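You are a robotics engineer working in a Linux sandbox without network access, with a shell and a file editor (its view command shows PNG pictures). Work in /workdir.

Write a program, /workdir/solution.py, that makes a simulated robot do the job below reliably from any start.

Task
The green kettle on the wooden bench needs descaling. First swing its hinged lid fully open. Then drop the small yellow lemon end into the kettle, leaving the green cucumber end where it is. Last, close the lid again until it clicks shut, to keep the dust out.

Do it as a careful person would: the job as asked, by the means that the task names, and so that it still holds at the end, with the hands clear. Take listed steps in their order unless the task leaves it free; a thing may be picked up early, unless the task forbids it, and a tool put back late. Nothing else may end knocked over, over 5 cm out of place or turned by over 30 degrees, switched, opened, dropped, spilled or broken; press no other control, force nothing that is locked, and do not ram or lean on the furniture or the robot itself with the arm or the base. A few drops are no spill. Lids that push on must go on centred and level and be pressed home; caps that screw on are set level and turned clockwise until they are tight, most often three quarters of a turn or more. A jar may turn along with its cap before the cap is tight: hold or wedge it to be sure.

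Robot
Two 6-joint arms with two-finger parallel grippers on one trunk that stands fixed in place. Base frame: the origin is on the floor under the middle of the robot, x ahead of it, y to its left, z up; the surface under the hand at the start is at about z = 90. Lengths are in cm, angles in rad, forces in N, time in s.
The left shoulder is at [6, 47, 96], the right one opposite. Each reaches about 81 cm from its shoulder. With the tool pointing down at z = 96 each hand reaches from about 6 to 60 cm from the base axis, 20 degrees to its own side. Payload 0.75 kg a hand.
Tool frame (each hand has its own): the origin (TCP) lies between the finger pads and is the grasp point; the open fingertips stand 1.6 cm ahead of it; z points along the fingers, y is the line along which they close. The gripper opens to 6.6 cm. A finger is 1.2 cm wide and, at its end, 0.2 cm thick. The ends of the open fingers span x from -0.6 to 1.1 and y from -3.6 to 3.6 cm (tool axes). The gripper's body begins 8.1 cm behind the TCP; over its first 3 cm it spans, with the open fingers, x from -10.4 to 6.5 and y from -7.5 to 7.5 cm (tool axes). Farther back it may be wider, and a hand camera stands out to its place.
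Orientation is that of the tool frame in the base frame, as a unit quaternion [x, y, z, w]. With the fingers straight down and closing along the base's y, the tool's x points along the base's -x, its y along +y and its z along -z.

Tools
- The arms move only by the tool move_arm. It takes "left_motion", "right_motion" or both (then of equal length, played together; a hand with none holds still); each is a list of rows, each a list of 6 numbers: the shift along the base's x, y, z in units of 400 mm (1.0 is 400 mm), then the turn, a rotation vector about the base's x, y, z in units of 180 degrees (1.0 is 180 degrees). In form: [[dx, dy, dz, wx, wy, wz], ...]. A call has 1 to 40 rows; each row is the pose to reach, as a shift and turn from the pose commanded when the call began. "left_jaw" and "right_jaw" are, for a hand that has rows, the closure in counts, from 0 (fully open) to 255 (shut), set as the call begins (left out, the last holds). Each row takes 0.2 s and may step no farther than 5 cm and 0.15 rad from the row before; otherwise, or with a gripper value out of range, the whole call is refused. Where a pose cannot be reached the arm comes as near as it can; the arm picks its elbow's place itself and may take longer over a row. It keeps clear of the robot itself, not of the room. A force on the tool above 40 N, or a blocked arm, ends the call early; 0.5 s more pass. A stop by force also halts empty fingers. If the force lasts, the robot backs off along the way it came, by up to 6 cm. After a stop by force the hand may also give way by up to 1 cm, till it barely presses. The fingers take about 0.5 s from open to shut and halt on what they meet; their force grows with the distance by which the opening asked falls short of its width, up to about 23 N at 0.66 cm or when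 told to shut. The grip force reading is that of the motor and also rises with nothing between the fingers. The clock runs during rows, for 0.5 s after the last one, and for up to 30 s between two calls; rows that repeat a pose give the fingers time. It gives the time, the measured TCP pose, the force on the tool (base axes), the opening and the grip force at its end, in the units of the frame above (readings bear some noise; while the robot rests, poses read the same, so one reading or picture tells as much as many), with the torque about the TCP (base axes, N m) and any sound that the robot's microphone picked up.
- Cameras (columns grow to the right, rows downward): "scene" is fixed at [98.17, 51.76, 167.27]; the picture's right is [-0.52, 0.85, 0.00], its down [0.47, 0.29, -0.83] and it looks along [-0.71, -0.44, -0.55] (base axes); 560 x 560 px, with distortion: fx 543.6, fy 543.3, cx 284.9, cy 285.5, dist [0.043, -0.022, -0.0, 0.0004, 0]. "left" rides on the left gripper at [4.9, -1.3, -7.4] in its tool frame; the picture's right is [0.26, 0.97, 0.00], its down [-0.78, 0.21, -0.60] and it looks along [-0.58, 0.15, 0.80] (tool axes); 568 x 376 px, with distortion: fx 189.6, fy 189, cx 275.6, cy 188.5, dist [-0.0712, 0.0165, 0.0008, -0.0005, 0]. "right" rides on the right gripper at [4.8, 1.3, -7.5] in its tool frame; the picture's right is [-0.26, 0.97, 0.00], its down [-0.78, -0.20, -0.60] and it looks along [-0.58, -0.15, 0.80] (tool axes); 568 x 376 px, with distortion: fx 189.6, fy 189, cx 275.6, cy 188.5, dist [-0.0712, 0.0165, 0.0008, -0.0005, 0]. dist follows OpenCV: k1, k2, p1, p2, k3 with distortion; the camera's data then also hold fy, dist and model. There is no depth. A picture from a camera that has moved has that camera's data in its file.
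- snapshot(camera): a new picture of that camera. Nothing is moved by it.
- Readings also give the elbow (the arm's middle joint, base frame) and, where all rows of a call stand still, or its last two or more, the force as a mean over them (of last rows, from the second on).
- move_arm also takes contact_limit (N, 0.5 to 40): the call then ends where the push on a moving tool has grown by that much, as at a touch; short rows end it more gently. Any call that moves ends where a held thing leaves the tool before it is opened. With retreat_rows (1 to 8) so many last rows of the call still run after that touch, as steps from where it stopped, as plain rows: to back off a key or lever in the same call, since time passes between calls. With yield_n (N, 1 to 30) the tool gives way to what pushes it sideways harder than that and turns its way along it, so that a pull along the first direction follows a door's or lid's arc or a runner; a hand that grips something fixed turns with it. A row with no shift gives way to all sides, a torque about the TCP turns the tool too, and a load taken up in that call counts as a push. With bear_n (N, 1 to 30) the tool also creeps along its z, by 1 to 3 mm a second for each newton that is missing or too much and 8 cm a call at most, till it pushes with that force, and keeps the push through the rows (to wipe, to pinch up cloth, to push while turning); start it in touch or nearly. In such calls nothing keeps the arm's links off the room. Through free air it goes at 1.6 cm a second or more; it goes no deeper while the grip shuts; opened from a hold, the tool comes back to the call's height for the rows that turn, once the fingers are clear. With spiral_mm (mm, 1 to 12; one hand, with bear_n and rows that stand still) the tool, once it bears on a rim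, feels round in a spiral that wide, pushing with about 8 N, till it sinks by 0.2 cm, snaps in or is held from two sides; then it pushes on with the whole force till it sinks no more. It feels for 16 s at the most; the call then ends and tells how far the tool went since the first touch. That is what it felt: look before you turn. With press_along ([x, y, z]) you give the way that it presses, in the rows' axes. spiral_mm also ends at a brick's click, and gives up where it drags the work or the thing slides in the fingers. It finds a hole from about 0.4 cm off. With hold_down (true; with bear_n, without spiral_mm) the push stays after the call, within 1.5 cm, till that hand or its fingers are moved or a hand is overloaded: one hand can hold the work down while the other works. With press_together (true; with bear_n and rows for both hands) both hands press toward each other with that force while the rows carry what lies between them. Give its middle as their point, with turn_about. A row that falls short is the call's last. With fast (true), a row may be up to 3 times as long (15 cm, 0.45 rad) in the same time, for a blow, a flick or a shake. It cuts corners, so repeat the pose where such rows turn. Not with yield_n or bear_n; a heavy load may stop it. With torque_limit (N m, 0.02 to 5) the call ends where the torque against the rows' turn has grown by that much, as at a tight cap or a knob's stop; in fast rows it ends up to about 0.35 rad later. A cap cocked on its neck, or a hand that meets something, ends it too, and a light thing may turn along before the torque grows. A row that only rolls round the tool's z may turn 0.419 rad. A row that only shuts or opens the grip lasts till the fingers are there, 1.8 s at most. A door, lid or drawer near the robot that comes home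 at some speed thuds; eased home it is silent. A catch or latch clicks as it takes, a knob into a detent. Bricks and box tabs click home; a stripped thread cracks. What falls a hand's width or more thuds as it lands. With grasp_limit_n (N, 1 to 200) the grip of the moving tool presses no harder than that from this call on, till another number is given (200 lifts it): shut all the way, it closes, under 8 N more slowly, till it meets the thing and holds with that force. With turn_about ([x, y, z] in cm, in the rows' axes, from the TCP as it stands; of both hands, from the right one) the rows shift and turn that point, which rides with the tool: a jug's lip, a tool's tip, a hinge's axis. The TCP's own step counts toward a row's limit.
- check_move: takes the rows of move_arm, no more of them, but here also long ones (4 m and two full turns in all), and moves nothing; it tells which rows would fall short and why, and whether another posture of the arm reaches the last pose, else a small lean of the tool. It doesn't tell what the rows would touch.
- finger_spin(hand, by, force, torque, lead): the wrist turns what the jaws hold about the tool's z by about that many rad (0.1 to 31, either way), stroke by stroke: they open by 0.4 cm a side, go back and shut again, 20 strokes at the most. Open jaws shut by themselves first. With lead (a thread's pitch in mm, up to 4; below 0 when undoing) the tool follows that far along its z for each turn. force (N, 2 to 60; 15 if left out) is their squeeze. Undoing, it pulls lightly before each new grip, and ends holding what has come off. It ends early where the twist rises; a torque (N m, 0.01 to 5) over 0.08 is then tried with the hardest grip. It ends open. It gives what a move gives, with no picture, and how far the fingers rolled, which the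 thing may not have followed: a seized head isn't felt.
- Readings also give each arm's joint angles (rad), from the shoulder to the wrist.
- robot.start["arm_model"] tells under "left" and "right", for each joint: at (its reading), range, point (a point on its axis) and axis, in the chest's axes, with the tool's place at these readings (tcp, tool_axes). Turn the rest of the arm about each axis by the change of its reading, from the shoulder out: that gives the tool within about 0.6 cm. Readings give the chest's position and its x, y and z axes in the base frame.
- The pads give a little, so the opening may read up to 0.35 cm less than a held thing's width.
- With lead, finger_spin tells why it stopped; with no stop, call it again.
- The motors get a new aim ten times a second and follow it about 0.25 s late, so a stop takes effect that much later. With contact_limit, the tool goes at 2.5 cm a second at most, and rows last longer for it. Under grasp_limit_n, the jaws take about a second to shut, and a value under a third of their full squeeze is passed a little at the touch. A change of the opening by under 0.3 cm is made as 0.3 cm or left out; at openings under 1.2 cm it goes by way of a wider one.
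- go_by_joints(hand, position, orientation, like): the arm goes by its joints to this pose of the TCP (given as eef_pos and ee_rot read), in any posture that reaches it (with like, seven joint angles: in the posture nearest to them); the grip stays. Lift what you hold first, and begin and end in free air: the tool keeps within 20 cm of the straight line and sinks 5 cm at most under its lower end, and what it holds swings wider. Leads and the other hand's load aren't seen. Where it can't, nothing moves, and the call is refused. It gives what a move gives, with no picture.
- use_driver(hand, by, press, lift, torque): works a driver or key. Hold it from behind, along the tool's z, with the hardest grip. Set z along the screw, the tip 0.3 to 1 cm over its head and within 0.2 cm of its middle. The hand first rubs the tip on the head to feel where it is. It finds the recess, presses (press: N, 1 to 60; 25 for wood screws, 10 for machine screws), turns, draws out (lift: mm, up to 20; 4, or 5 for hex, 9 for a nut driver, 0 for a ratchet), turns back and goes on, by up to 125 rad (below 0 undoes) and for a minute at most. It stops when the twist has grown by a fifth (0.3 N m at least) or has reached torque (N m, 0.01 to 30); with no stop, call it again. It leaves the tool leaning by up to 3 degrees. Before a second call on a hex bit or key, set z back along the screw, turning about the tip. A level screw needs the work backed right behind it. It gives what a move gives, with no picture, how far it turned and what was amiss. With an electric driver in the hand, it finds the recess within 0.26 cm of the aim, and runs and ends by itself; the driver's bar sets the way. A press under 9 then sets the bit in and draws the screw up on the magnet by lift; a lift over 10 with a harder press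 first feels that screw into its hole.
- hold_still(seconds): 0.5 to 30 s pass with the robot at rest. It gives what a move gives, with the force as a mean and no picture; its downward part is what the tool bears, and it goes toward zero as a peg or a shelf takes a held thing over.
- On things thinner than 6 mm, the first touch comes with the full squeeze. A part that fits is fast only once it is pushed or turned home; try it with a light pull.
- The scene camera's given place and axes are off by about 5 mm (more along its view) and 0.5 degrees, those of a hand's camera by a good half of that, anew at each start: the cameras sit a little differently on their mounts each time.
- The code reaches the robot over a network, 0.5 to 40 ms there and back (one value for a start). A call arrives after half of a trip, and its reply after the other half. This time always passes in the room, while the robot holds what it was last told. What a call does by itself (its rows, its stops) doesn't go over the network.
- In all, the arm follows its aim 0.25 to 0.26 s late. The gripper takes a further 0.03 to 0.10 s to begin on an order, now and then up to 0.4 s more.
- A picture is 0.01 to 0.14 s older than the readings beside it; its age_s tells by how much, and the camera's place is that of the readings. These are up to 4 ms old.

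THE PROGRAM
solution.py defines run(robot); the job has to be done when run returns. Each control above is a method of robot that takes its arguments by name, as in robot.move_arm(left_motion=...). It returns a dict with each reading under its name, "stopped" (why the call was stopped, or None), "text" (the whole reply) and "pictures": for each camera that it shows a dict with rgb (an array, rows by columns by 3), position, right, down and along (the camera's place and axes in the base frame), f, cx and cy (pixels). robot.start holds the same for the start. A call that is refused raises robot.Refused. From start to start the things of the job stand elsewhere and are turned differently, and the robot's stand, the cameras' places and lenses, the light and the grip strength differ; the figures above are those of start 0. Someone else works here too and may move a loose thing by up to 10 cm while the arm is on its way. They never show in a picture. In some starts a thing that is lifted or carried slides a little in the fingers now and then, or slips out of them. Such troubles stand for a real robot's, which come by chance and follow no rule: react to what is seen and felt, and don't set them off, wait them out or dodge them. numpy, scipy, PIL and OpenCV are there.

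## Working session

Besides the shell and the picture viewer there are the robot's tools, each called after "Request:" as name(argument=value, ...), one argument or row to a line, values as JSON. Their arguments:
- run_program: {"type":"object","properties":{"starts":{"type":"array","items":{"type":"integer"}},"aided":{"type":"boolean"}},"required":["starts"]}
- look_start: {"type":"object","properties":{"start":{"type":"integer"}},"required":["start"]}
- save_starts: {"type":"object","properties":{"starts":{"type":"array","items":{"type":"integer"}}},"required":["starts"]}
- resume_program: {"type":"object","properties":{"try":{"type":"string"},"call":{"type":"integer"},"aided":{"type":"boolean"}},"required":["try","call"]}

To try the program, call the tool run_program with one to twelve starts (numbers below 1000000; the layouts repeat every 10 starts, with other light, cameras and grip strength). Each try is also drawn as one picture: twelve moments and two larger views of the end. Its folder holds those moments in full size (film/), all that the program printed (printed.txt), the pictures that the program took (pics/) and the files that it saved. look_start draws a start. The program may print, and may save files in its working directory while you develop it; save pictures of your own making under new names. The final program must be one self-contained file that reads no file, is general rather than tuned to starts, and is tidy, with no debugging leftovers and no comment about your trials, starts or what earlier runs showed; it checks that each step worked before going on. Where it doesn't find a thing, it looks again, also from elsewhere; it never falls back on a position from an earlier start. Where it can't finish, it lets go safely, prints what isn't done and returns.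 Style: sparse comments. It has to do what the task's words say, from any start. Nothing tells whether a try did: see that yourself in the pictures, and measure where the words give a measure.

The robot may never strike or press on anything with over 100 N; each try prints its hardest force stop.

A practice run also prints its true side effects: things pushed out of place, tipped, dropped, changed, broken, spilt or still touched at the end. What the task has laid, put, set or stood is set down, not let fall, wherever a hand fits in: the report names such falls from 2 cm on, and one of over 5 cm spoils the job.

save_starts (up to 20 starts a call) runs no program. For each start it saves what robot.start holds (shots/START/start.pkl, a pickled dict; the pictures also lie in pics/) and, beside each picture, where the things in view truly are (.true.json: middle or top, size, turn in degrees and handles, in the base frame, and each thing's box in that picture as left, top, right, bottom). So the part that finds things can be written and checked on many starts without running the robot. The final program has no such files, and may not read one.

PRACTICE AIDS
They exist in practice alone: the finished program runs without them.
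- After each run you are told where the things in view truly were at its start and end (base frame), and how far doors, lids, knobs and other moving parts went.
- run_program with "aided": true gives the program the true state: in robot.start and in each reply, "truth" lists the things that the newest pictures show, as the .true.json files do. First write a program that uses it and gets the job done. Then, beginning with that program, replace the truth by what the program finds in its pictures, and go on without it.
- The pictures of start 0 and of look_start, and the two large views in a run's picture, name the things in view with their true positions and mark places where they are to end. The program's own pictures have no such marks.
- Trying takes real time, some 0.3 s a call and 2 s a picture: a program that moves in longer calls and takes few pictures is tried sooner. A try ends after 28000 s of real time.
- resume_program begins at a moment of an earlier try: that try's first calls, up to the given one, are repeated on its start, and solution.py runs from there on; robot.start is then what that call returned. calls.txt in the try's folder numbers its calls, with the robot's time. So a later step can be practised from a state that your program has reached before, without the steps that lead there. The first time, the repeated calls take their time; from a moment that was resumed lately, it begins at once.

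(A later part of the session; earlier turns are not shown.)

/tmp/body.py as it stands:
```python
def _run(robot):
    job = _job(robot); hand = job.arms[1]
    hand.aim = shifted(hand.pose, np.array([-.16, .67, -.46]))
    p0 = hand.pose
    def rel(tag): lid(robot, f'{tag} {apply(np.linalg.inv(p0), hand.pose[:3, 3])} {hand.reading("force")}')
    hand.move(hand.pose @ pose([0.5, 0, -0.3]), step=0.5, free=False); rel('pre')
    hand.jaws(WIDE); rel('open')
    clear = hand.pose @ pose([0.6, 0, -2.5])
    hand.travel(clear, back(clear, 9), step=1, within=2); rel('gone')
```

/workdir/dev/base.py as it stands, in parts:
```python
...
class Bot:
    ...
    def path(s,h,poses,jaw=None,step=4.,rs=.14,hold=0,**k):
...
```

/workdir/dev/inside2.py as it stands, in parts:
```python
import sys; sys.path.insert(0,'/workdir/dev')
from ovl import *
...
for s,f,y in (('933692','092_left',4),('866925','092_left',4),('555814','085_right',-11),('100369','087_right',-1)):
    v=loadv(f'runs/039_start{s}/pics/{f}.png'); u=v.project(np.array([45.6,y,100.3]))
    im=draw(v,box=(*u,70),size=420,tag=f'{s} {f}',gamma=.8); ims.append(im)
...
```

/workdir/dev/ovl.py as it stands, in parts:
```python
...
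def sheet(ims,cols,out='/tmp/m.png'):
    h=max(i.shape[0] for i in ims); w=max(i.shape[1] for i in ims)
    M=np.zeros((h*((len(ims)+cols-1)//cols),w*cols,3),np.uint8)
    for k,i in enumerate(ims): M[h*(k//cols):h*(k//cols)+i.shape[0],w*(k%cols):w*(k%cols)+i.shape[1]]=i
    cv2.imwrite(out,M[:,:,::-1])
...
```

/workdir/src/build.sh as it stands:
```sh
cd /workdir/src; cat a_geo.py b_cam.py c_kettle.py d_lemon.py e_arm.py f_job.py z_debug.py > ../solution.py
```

View /tmp/m.png

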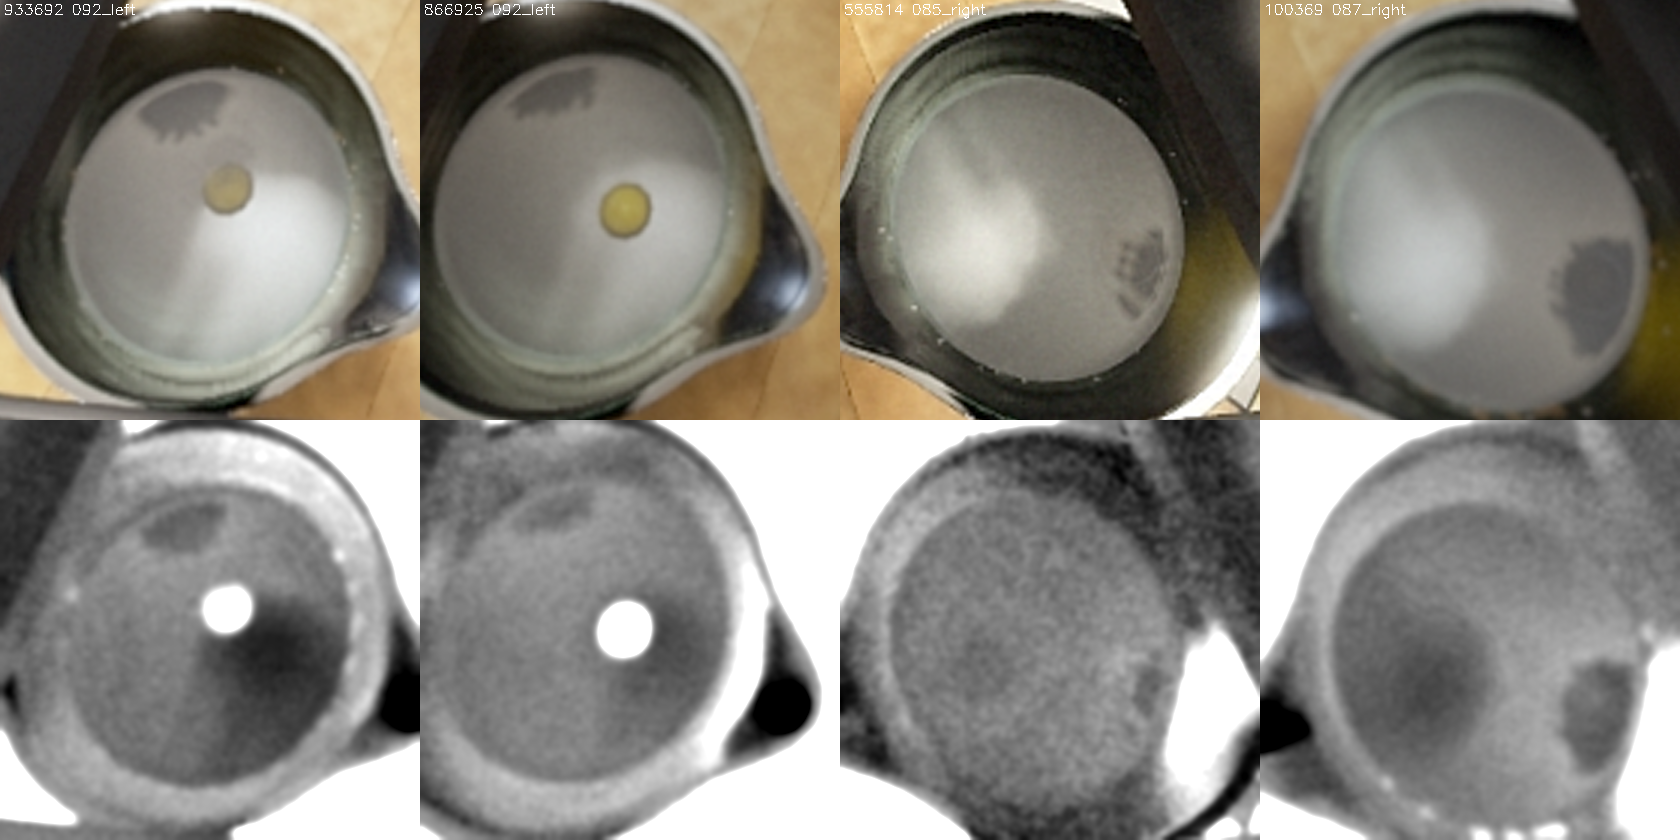

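```bash
cd /workdir; cat > dev/inside3.py <<'E'
import sys; sys.path.insert(0,'/workdir/dev')
from ovl import *
ims=[]
for s,fs in (('555814','072_left 075_right 082_right 085_right 087_scene 091_left'),('100369','073_left 075_right 084_right 087_right 090_scene 094_left')):
    for f in fs.split():
        im=cv2.imread(f'runs/039_start{s}/pics/{f}.png')[:,:,::-1].copy()
        if 'scene' in f: im=im[60:436].copy()
        cv2.putText(im,f'{s} {f}',(3,14),0,.5,(255,255,255)); ims.append(im)
sheet(ims,3)
E
python3 dev/inside3.py; sed -n 50,80p runs/039_start555814/calls.txt | tr '\n' ';'; echo; sed -n 50,80p runs/039_start100369/calls.txt | tr '\n' ';'; cat dev/mkresume.py; ls runs/039_start555814/film
```

```text
50 90.7 s move_arm;51 90.7 s snapshot;52 92.0 s move_arm;53 92.0 s snapshot;54 93.4 s move_arm;55 94.9 s move_arm;56 98.2 s move_arm;57 99.7 s move_arm;58 99.7 s snapshot;59 103.5 s move_arm;60 103.5 s snapshot;61 107.7 s move_arm;62 108.8 s move_arm;63 110.5 s move_arm;64 111.8 s move_arm;65 114.2 s move_arm;66 114.2 s snapshot;67 119.3 s move_arm;68 119.4 s snapshot;69 122.1 s move_arm;70 122.1 s snapshot;71 123.6 s go_by_joints;72 125.0 s go_by_joints;73 126.1 s move_arm;74 126.1 s snapshot;75 128.6 s snapshot;76 131.2 s snapshot;77 133.8 s snapshot;78 138.3 s move_arm;79 138.3 s snapshot;80 140.8 s move_arm;
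50 90.4 s move_arm;51 90.4 s snapshot;52 91.8 s move_arm;53 91.8 s snapshot;54 93.2 s move_arm;55 94.8 s move_arm;56 98.1 s move_arm;57 100.2 s move_arm;58 100.2 s snapshot;59 103.8 s move_arm;60 103.8 s snapshot;61 107.9 s move_arm;62 109.7 s move_arm;63 111.5 s move_arm;64 112.8 s move_arm;65 113.6 s go_by_joints;66 115.9 s move_arm;67 116.0 s snapshot;68 121.2 s move_arm;69 121.9 s go_by_joints;70 122.0 s snapshot;71 124.7 s move_arm;72 124.8 s snapshot;73 126.2 s go_by_joints;74 127.6 s go_by_joints;75 128.8 s move_arm;76 128.8 s snapshot;77 131.7 s snapshot;78 134.6 s snapshot;79 137.3 s snapshot;80 141.5 s move_arm;# mkresume.py run call body.py : solution.py = library + body, with the arms' state as it was after that call
import sys,pickle,subprocess,re
run,n,body=sys.argv[1],int(sys.argv[2]),sys.argv[3]
subprocess.run(['sh','/workdir/src/build.sh'])
st=pickle.load(open('/workdir/shots/0/start.pkl','rb'))
kept,log=pickle.load(open(f'/workdir/runs/{run}/kept.pkl','rb'))
R={}
for m,k,a,r in log:
    if m<=n: R.update({x:y for x,y in r.items() if x!='truth'})
import numpy as np
R={k:(np.asarray(v).tolist() if isinstance(v,np.ndarray) else v) for k,v in R.items()}
R['arm_model']=st['arm_model']
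K={name:K.tolist() for m,name,K,l in kept if m<=n}
E=[[float(x) for x in re.findall(r'-?\d+\.\d*',l)] for l in open(f'/workdir/runs/{run}/trace.txt') if l.startswith('  * mount')]
open('/workdir/solution.py','a').write(f'''
_E = {E!r}
def mount_error(*a): return np.array(_E.pop(0))
def _job(robot):
    global View
    robot.start = dict({R!r}, pictures=dict(left=0, right=0))
    V, View = View, lambda *a: None
    job = Job(robot); View = V
    job.kettle = {{k: np.array(v) for k, v in {K!r}.items()}}; job.kettle['scene'] = job.kettle['left']
    return job
def lid(robot, tag=''):
    T = robot.snapshot(camera='scene')['truth']
    print(tag, [(t.get('now'), t['centre'], t.get('yaw')) for t in T if t['name'] in ('kettle lid', 'kettle')])
'''+open(body).read())
00_0s.png
01_7s.png
02_30s.png
03_40s.png
04_60s.png
05_74s.png
06_89s.png
07_103s.png
08_122s.png
09_138s.png
10_165s.png
11_177s.png
```

View /tmp/m.png

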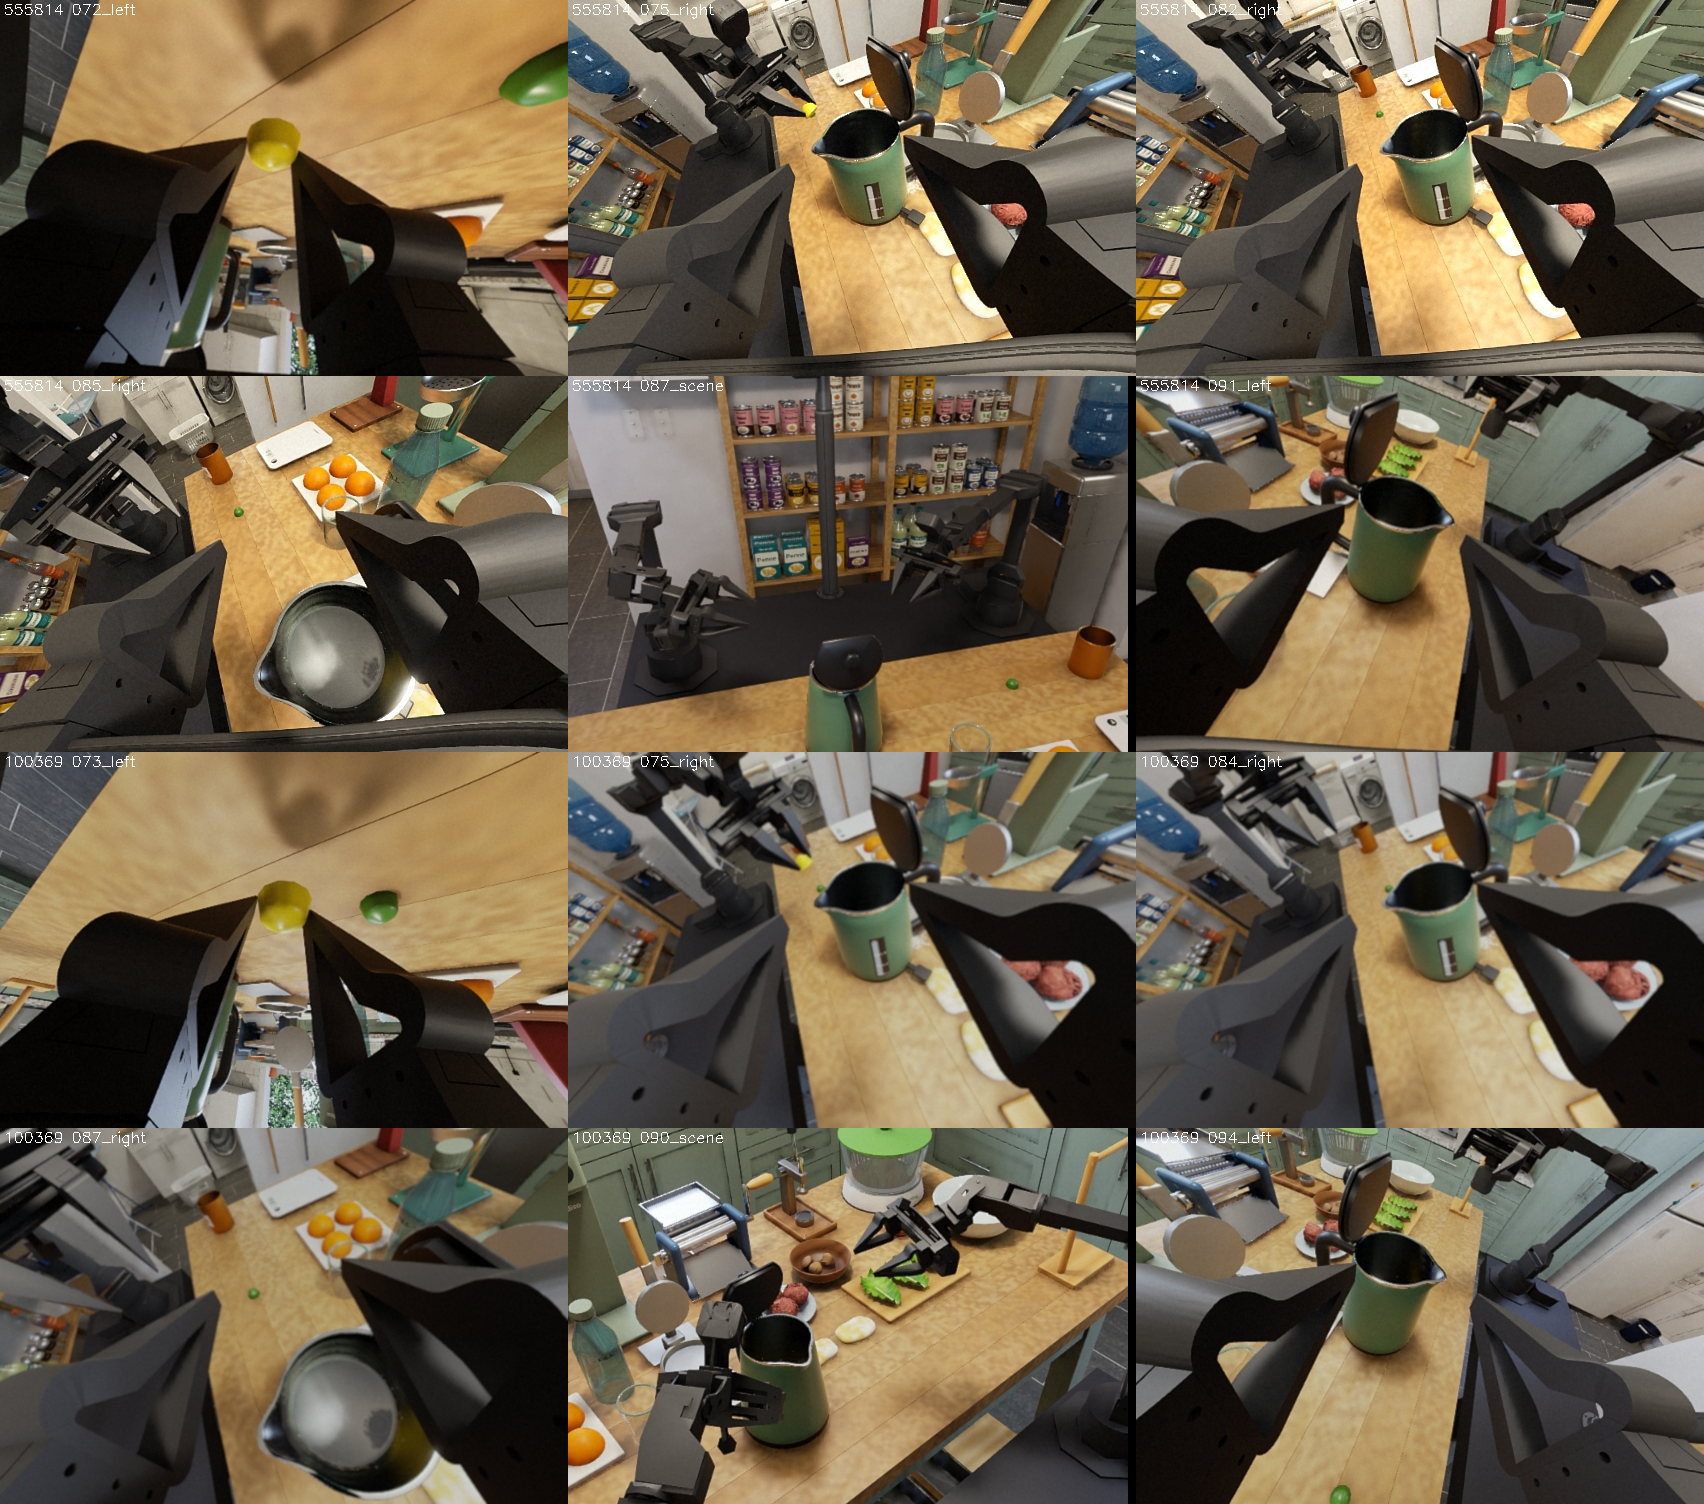

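```bash
cd /workdir; cat > solution.py <<'E'
def run(robot):
    def show(tag, reply):
        print(tag, [(t["name"], t["centre"]) for t in reply.get("truth", []) if t["name"] in ("lemon end", "kettle lid")])
    show("start", robot.start)
    for camera in ("right", "left", "scene"):
        show(camera, robot.snapshot(camera=camera))
    for dx, dy in ((-2, 0), (0, 2), (0, -4)):
        robot.move_arm(right_motion=[[dx / 40, dy / 40, 0.5 / 40, 0, 0, 0]] * 3)
        show((dx, dy), robot.snapshot(camera="right"))
E
cat runs/039_start555814/pics/085_right.json | cut -c1-80
```

```text
{"position": [44.67, -11.4, 126.85], "right": [0.8923, -0.3577, -0.2756], "down"
```

Request:
resume_program(
  try="039_start555814",
  call=70,
  aided=true,
)

```text
start 555814: the program ran to its end; ended at 126 s after 9 calls; force stops 0; side effects: none; picture: runs/040_start555814/film.png
truly, at the start (base frame, cm): kettle lid middle [46.6, -11.0, 109.9], turned to -0.0 degrees (shut 0.0, open 82.0); lemon end middle [33.9, 17.8, 90.9], turned 15.0 degrees; kettle middle [49.4, -11.0, 99.8], turned 0.0 degrees; coffee bean tin middle [39.0, 51.0, 95.0], turned -90.0 degrees; cucumber end middle [40.0, 30.8, 90.9], turned 90.0 degrees; kitchen scale tare button middle [56.4, 43.5, 91.9], slid to -0.0 (shut 0.0, open 0.2); pasta dough piece middle [54.5, -35.5, 90.8], turned -95.0 degrees; washed lettuce leaf middle [59.0, -47.0, 92.7], turned -5.0 degrees; washed lettuce leaf middle [59.0, -54.8, 92.7], turned 1.0 degrees; beech board middle [59.0, -55.0, 90.7], turned -90.0 degrees; washed lettuce leaf middle [59.0, -62.6, 92.7], turned 7.0 degrees; pasta dough piece middle [54.5, -25.0, 90.8], turned -86.0 degrees; kettle switch middle [51.8, -20.7,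 92.2], turned to -0.0 degrees (shut 0.0, open 14.0); kitchen scale middle [65.0, 49.0, 90.9], turned -90.0 degrees; orange half middle [63.0, 28.0, 93.0], turned 90.0 degrees
truly, at the end (base frame, cm): kettle lid middle [51.6, -11.1, 115.6], turned to 81.9 degrees (shut 0.0, open 82.0); kettle middle [49.4, -11.1, 99.8], turned 0.0 degrees; kettle switch middle [51.7, -20.8, 92.2], turned to 0.0 degrees (shut 0.0, open 14.0); juice glass middle [59.0, 9.5, 94.8], turned -90.0 degrees; pasta dough piece middle [54.5, -25.0, 90.8], turned -86.0 degrees; pasta dough piece middle [54.5, -35.5, 90.8], turned -95.0 degrees; cucumber end middle [40.0, 30.8, 90.9], turned 90.0 degrees; lid middle [73.0, 9.5, 110.3], turned -90.0 degrees; washed lettuce leaf middle [59.0, -47.0, 92.7], turned -5.0 degrees; orange half middle [63.0, 20.0, 93.0], turned 90.0 degrees; ground beef ball middle [67.2, -27.0, 92.8], turned -97.0 degrees; soda bottle middle [73.0, 9.5, 100.4], turned -90.0 degrees; ground beef ball middle [69.6, -31.6, 92.9], turned -103.0 degrees; patty press middle [67.0, -5.0, 91.8], turned -90.0 degrees; orange half middle [63.0, 28.0, 93.0], turned 90.0 degrees; washed lettuce leaf middle [59.0, -54.8, 92.7], turned 1.0 degrees
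truly, parts that move: kettle lid turns from 0 (shut) to 82 (open) degrees: -0 at the start, -0 to 82 on the way, 81.9 at the end; kitchen scale tare button slides from 0 (shut) to 2 (open) mm: -0 at the start, -0 to -0 on the way, -0 at the end; kettle switch turns from 0 (shut) to 14 (open) degrees: -0 at the start, -0 to -0 on the way, 0 at the end; patty press handle turns from 0 (shut) to 104 (open) degrees: -0 at the start, -0 to -0 on the way, -0 at the end
start [('kettle lid', [51.6, -11.1, 115.6]), ('lemon end', [50.2, -14.8, 92.3])]
right [('kettle lid', [51.6, -11.1, 115.6]), ('lemon end', [50.2, -14.8, 92.3])]
left [('kettle lid', [51.6, -11.1, 115.6])]
scene [('kettle lid', [51.6, -11.1, 115.6])]
(-2, 0) [('kettle lid', [51.6, -11.1, 115.6])]
(0, 2) [('kettle lid', [51.6, -11.1, 115.6])]
(0, -4) [('kettle lid', [51.6, -11.1, 115.6])]
```

Request:
resume_program(
  try="039_start100369",
  call=70,
  aided=true,
)

```text
start 100369: the program ran to its end; ended at 126 s after 9 calls; force stops 1, the hardest at 40 N; side effects: none; picture: runs/041_start100369/film.png
truly, at the start (base frame, cm): kettle lid middle [46.6, -1.0, 109.9], turned to -0.0 degrees (shut 0.0, open 82.0); lemon end middle [32.9, 23.5, 90.9], turned -166.0 degrees; kettle middle [49.4, -1.0, 99.8], turned 0.0 degrees; coffee bean tin middle [39.0, 61.0, 95.0], turned -90.0 degrees; cucumber end middle [40.0, 28.4, 90.9], turned 90.0 degrees; kitchen scale tare button middle [56.4, 53.5, 91.9], slid to -0.0 (shut 0.0, open 0.2); pasta drying rack middle [37.0, -79.0, 105.0], turned 0.0 degrees; washed lettuce leaf middle [59.0, -44.8, 92.7], turned 1.0 degrees; washed lettuce leaf middle [59.0, -52.6, 92.7], turned 7.0 degrees; beech board middle [59.0, -45.0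, 90.7], turned -90.0 degrees; washed lettuce leaf middle [59.0, -37.0, 92.7], turned -5.0 degrees; pasta dough piece middle [54.5, -25.5, 90.8], turned -95.0 degrees; orange half middle [63.0, 38.0, 93.0], turned 90.0 degrees; orange half middle [63.0, 30.0, 93.0], turned 90.0 degrees; kitchen scale middle [65.0, 59.0, 90.9], turned -90.0 degrees
truly, at the end (base frame, cm): kettle lid middle [51.6, -1.0, 115.6], turned to 82.0 degrees (shut 0.0, open 82.0); kettle middle [49.4, -1.0, 99.8], turned 0.0 degrees; cucumber end middle [40.0, 28.4, 90.9], turned 90.0 degrees; juice glass middle [59.0, 19.5, 94.8], turned -90.0 degrees; pasta dough piece middle [54.5, -15.0, 90.8], turned -86.0 degrees; lid middle [73.0, 19.5, 110.3], turned -90.0 degrees; patty press handle middle [76.9, 5.0, 103.7], turned to -0.0 degrees (shut 0.0, open 104.0); patty press middle [67.0, 5.0, 91.8], turned -90.0 degrees; soda bottle middle [73.0, 19.5, 100.4], turned -90.0 degrees; ground beef ball middle [67.2, -17.0, 92.8], turned -97.0 degrees; pasta dough piece middle [54.5, -25.5, 90.8], turned -95.0 degrees; orange half middle [63.0, 30.0, 93.0], turned 90.0 degrees; small plate middle [70.0, -18.0, 90.9], turned -90.0 degrees; ground beef ball middle [69.6, -21.6, 92.9], turned -103.0 degrees
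truly, parts that move: kettle lid turns from 0 (shut) to 82 (open) degrees: -0 at the start, -0 to 82 on the way, 82 at the end; kitchen scale tare button slides from 0 (shut) to 2 (open) mm: -0 at the start, -0 to -0 on the way, -0 at the end; patty press handle turns from 0 (shut) to 104 (open) degrees: -0 at the start, -0 to -0 on the way, -0 at the end; soda maker head turns from 0 (shut) to 100 (open) degrees: 99.9 at the start, 99.9 to 99.9 on the way, 99.9 at the end
start [('kettle lid', [51.6, -1.0, 115.6]), ('lemon end', [50.3, -5.2, 92.3])]
right [('kettle lid', [51.6, -1.0, 115.6]), ('lemon end', [50.3, -5.2, 92.3])]
left [('kettle lid', [51.6, -1.0, 115.6]), ('lemon end', [50.3, -5.2, 92.3])]
scene [('kettle lid', [51.6, -1.0, 115.6])]
(-2, 0) [('kettle lid', [51.6, -1.0, 115.6])]
(0, 2) [('kettle lid', [51.6, -1.0, 115.6])]
(0, -4) [('kettle lid', [51.6, -1.0, 115.6])]
```

```bash
cd /workdir; cp final_v2.py solution.py; for r in runs/039*; do cmp -s solution.py $r/solution.py || echo DIFFERS; echo ${r#*start} $(ls $r/pics | grep png | tail -n +4 | sed 's/[0-9]*_\(.\).*/\1/' | tr -d '\n'); done; python3 -c "import solution; print(solution.run)"; grep -c "dbg\|truth\|pickle" solution.py
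```

```text
100369 srlllrrrsrlllllrrrslrrrrrrrr
177036 srlllrrrsrlllllrrrrrrrrrr
244703 srlllrrrslrrlllllrrrrrrrrrr
311470 srlllrrrsrlllllrrrrrrrrrr
411476 srlllrrrslrlllllrrrrrrrrrr
488147 srlllrrrsrlllllrrrrrrrrrr
555814 srlllrrrsrlllllrrrslrrrrrrrr
622581 slrrrlllsrlllllrrrrrrrrrr
722586 slrrrlllsrlllllrlllllllll
799258 slrrrlllsrlllllrlllllllll
866925 slrrrlllsrlllllrlllllllll
933692 slrrrlllsrlllllrlllllllll
<function run at 0x7f7477aad3a0>
0
```

View /workdir/runs/039_start100369/film.png

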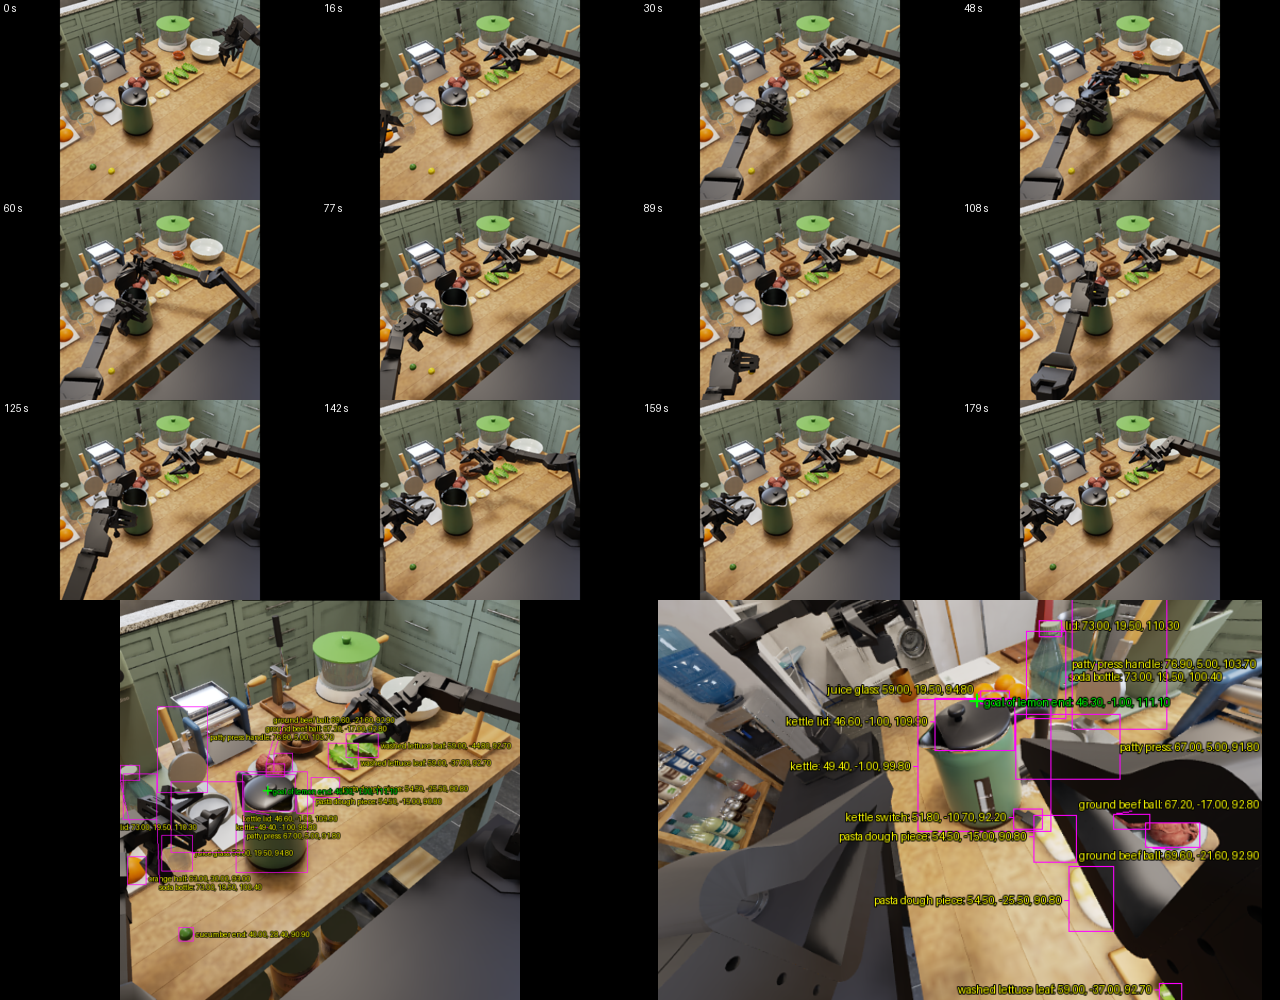

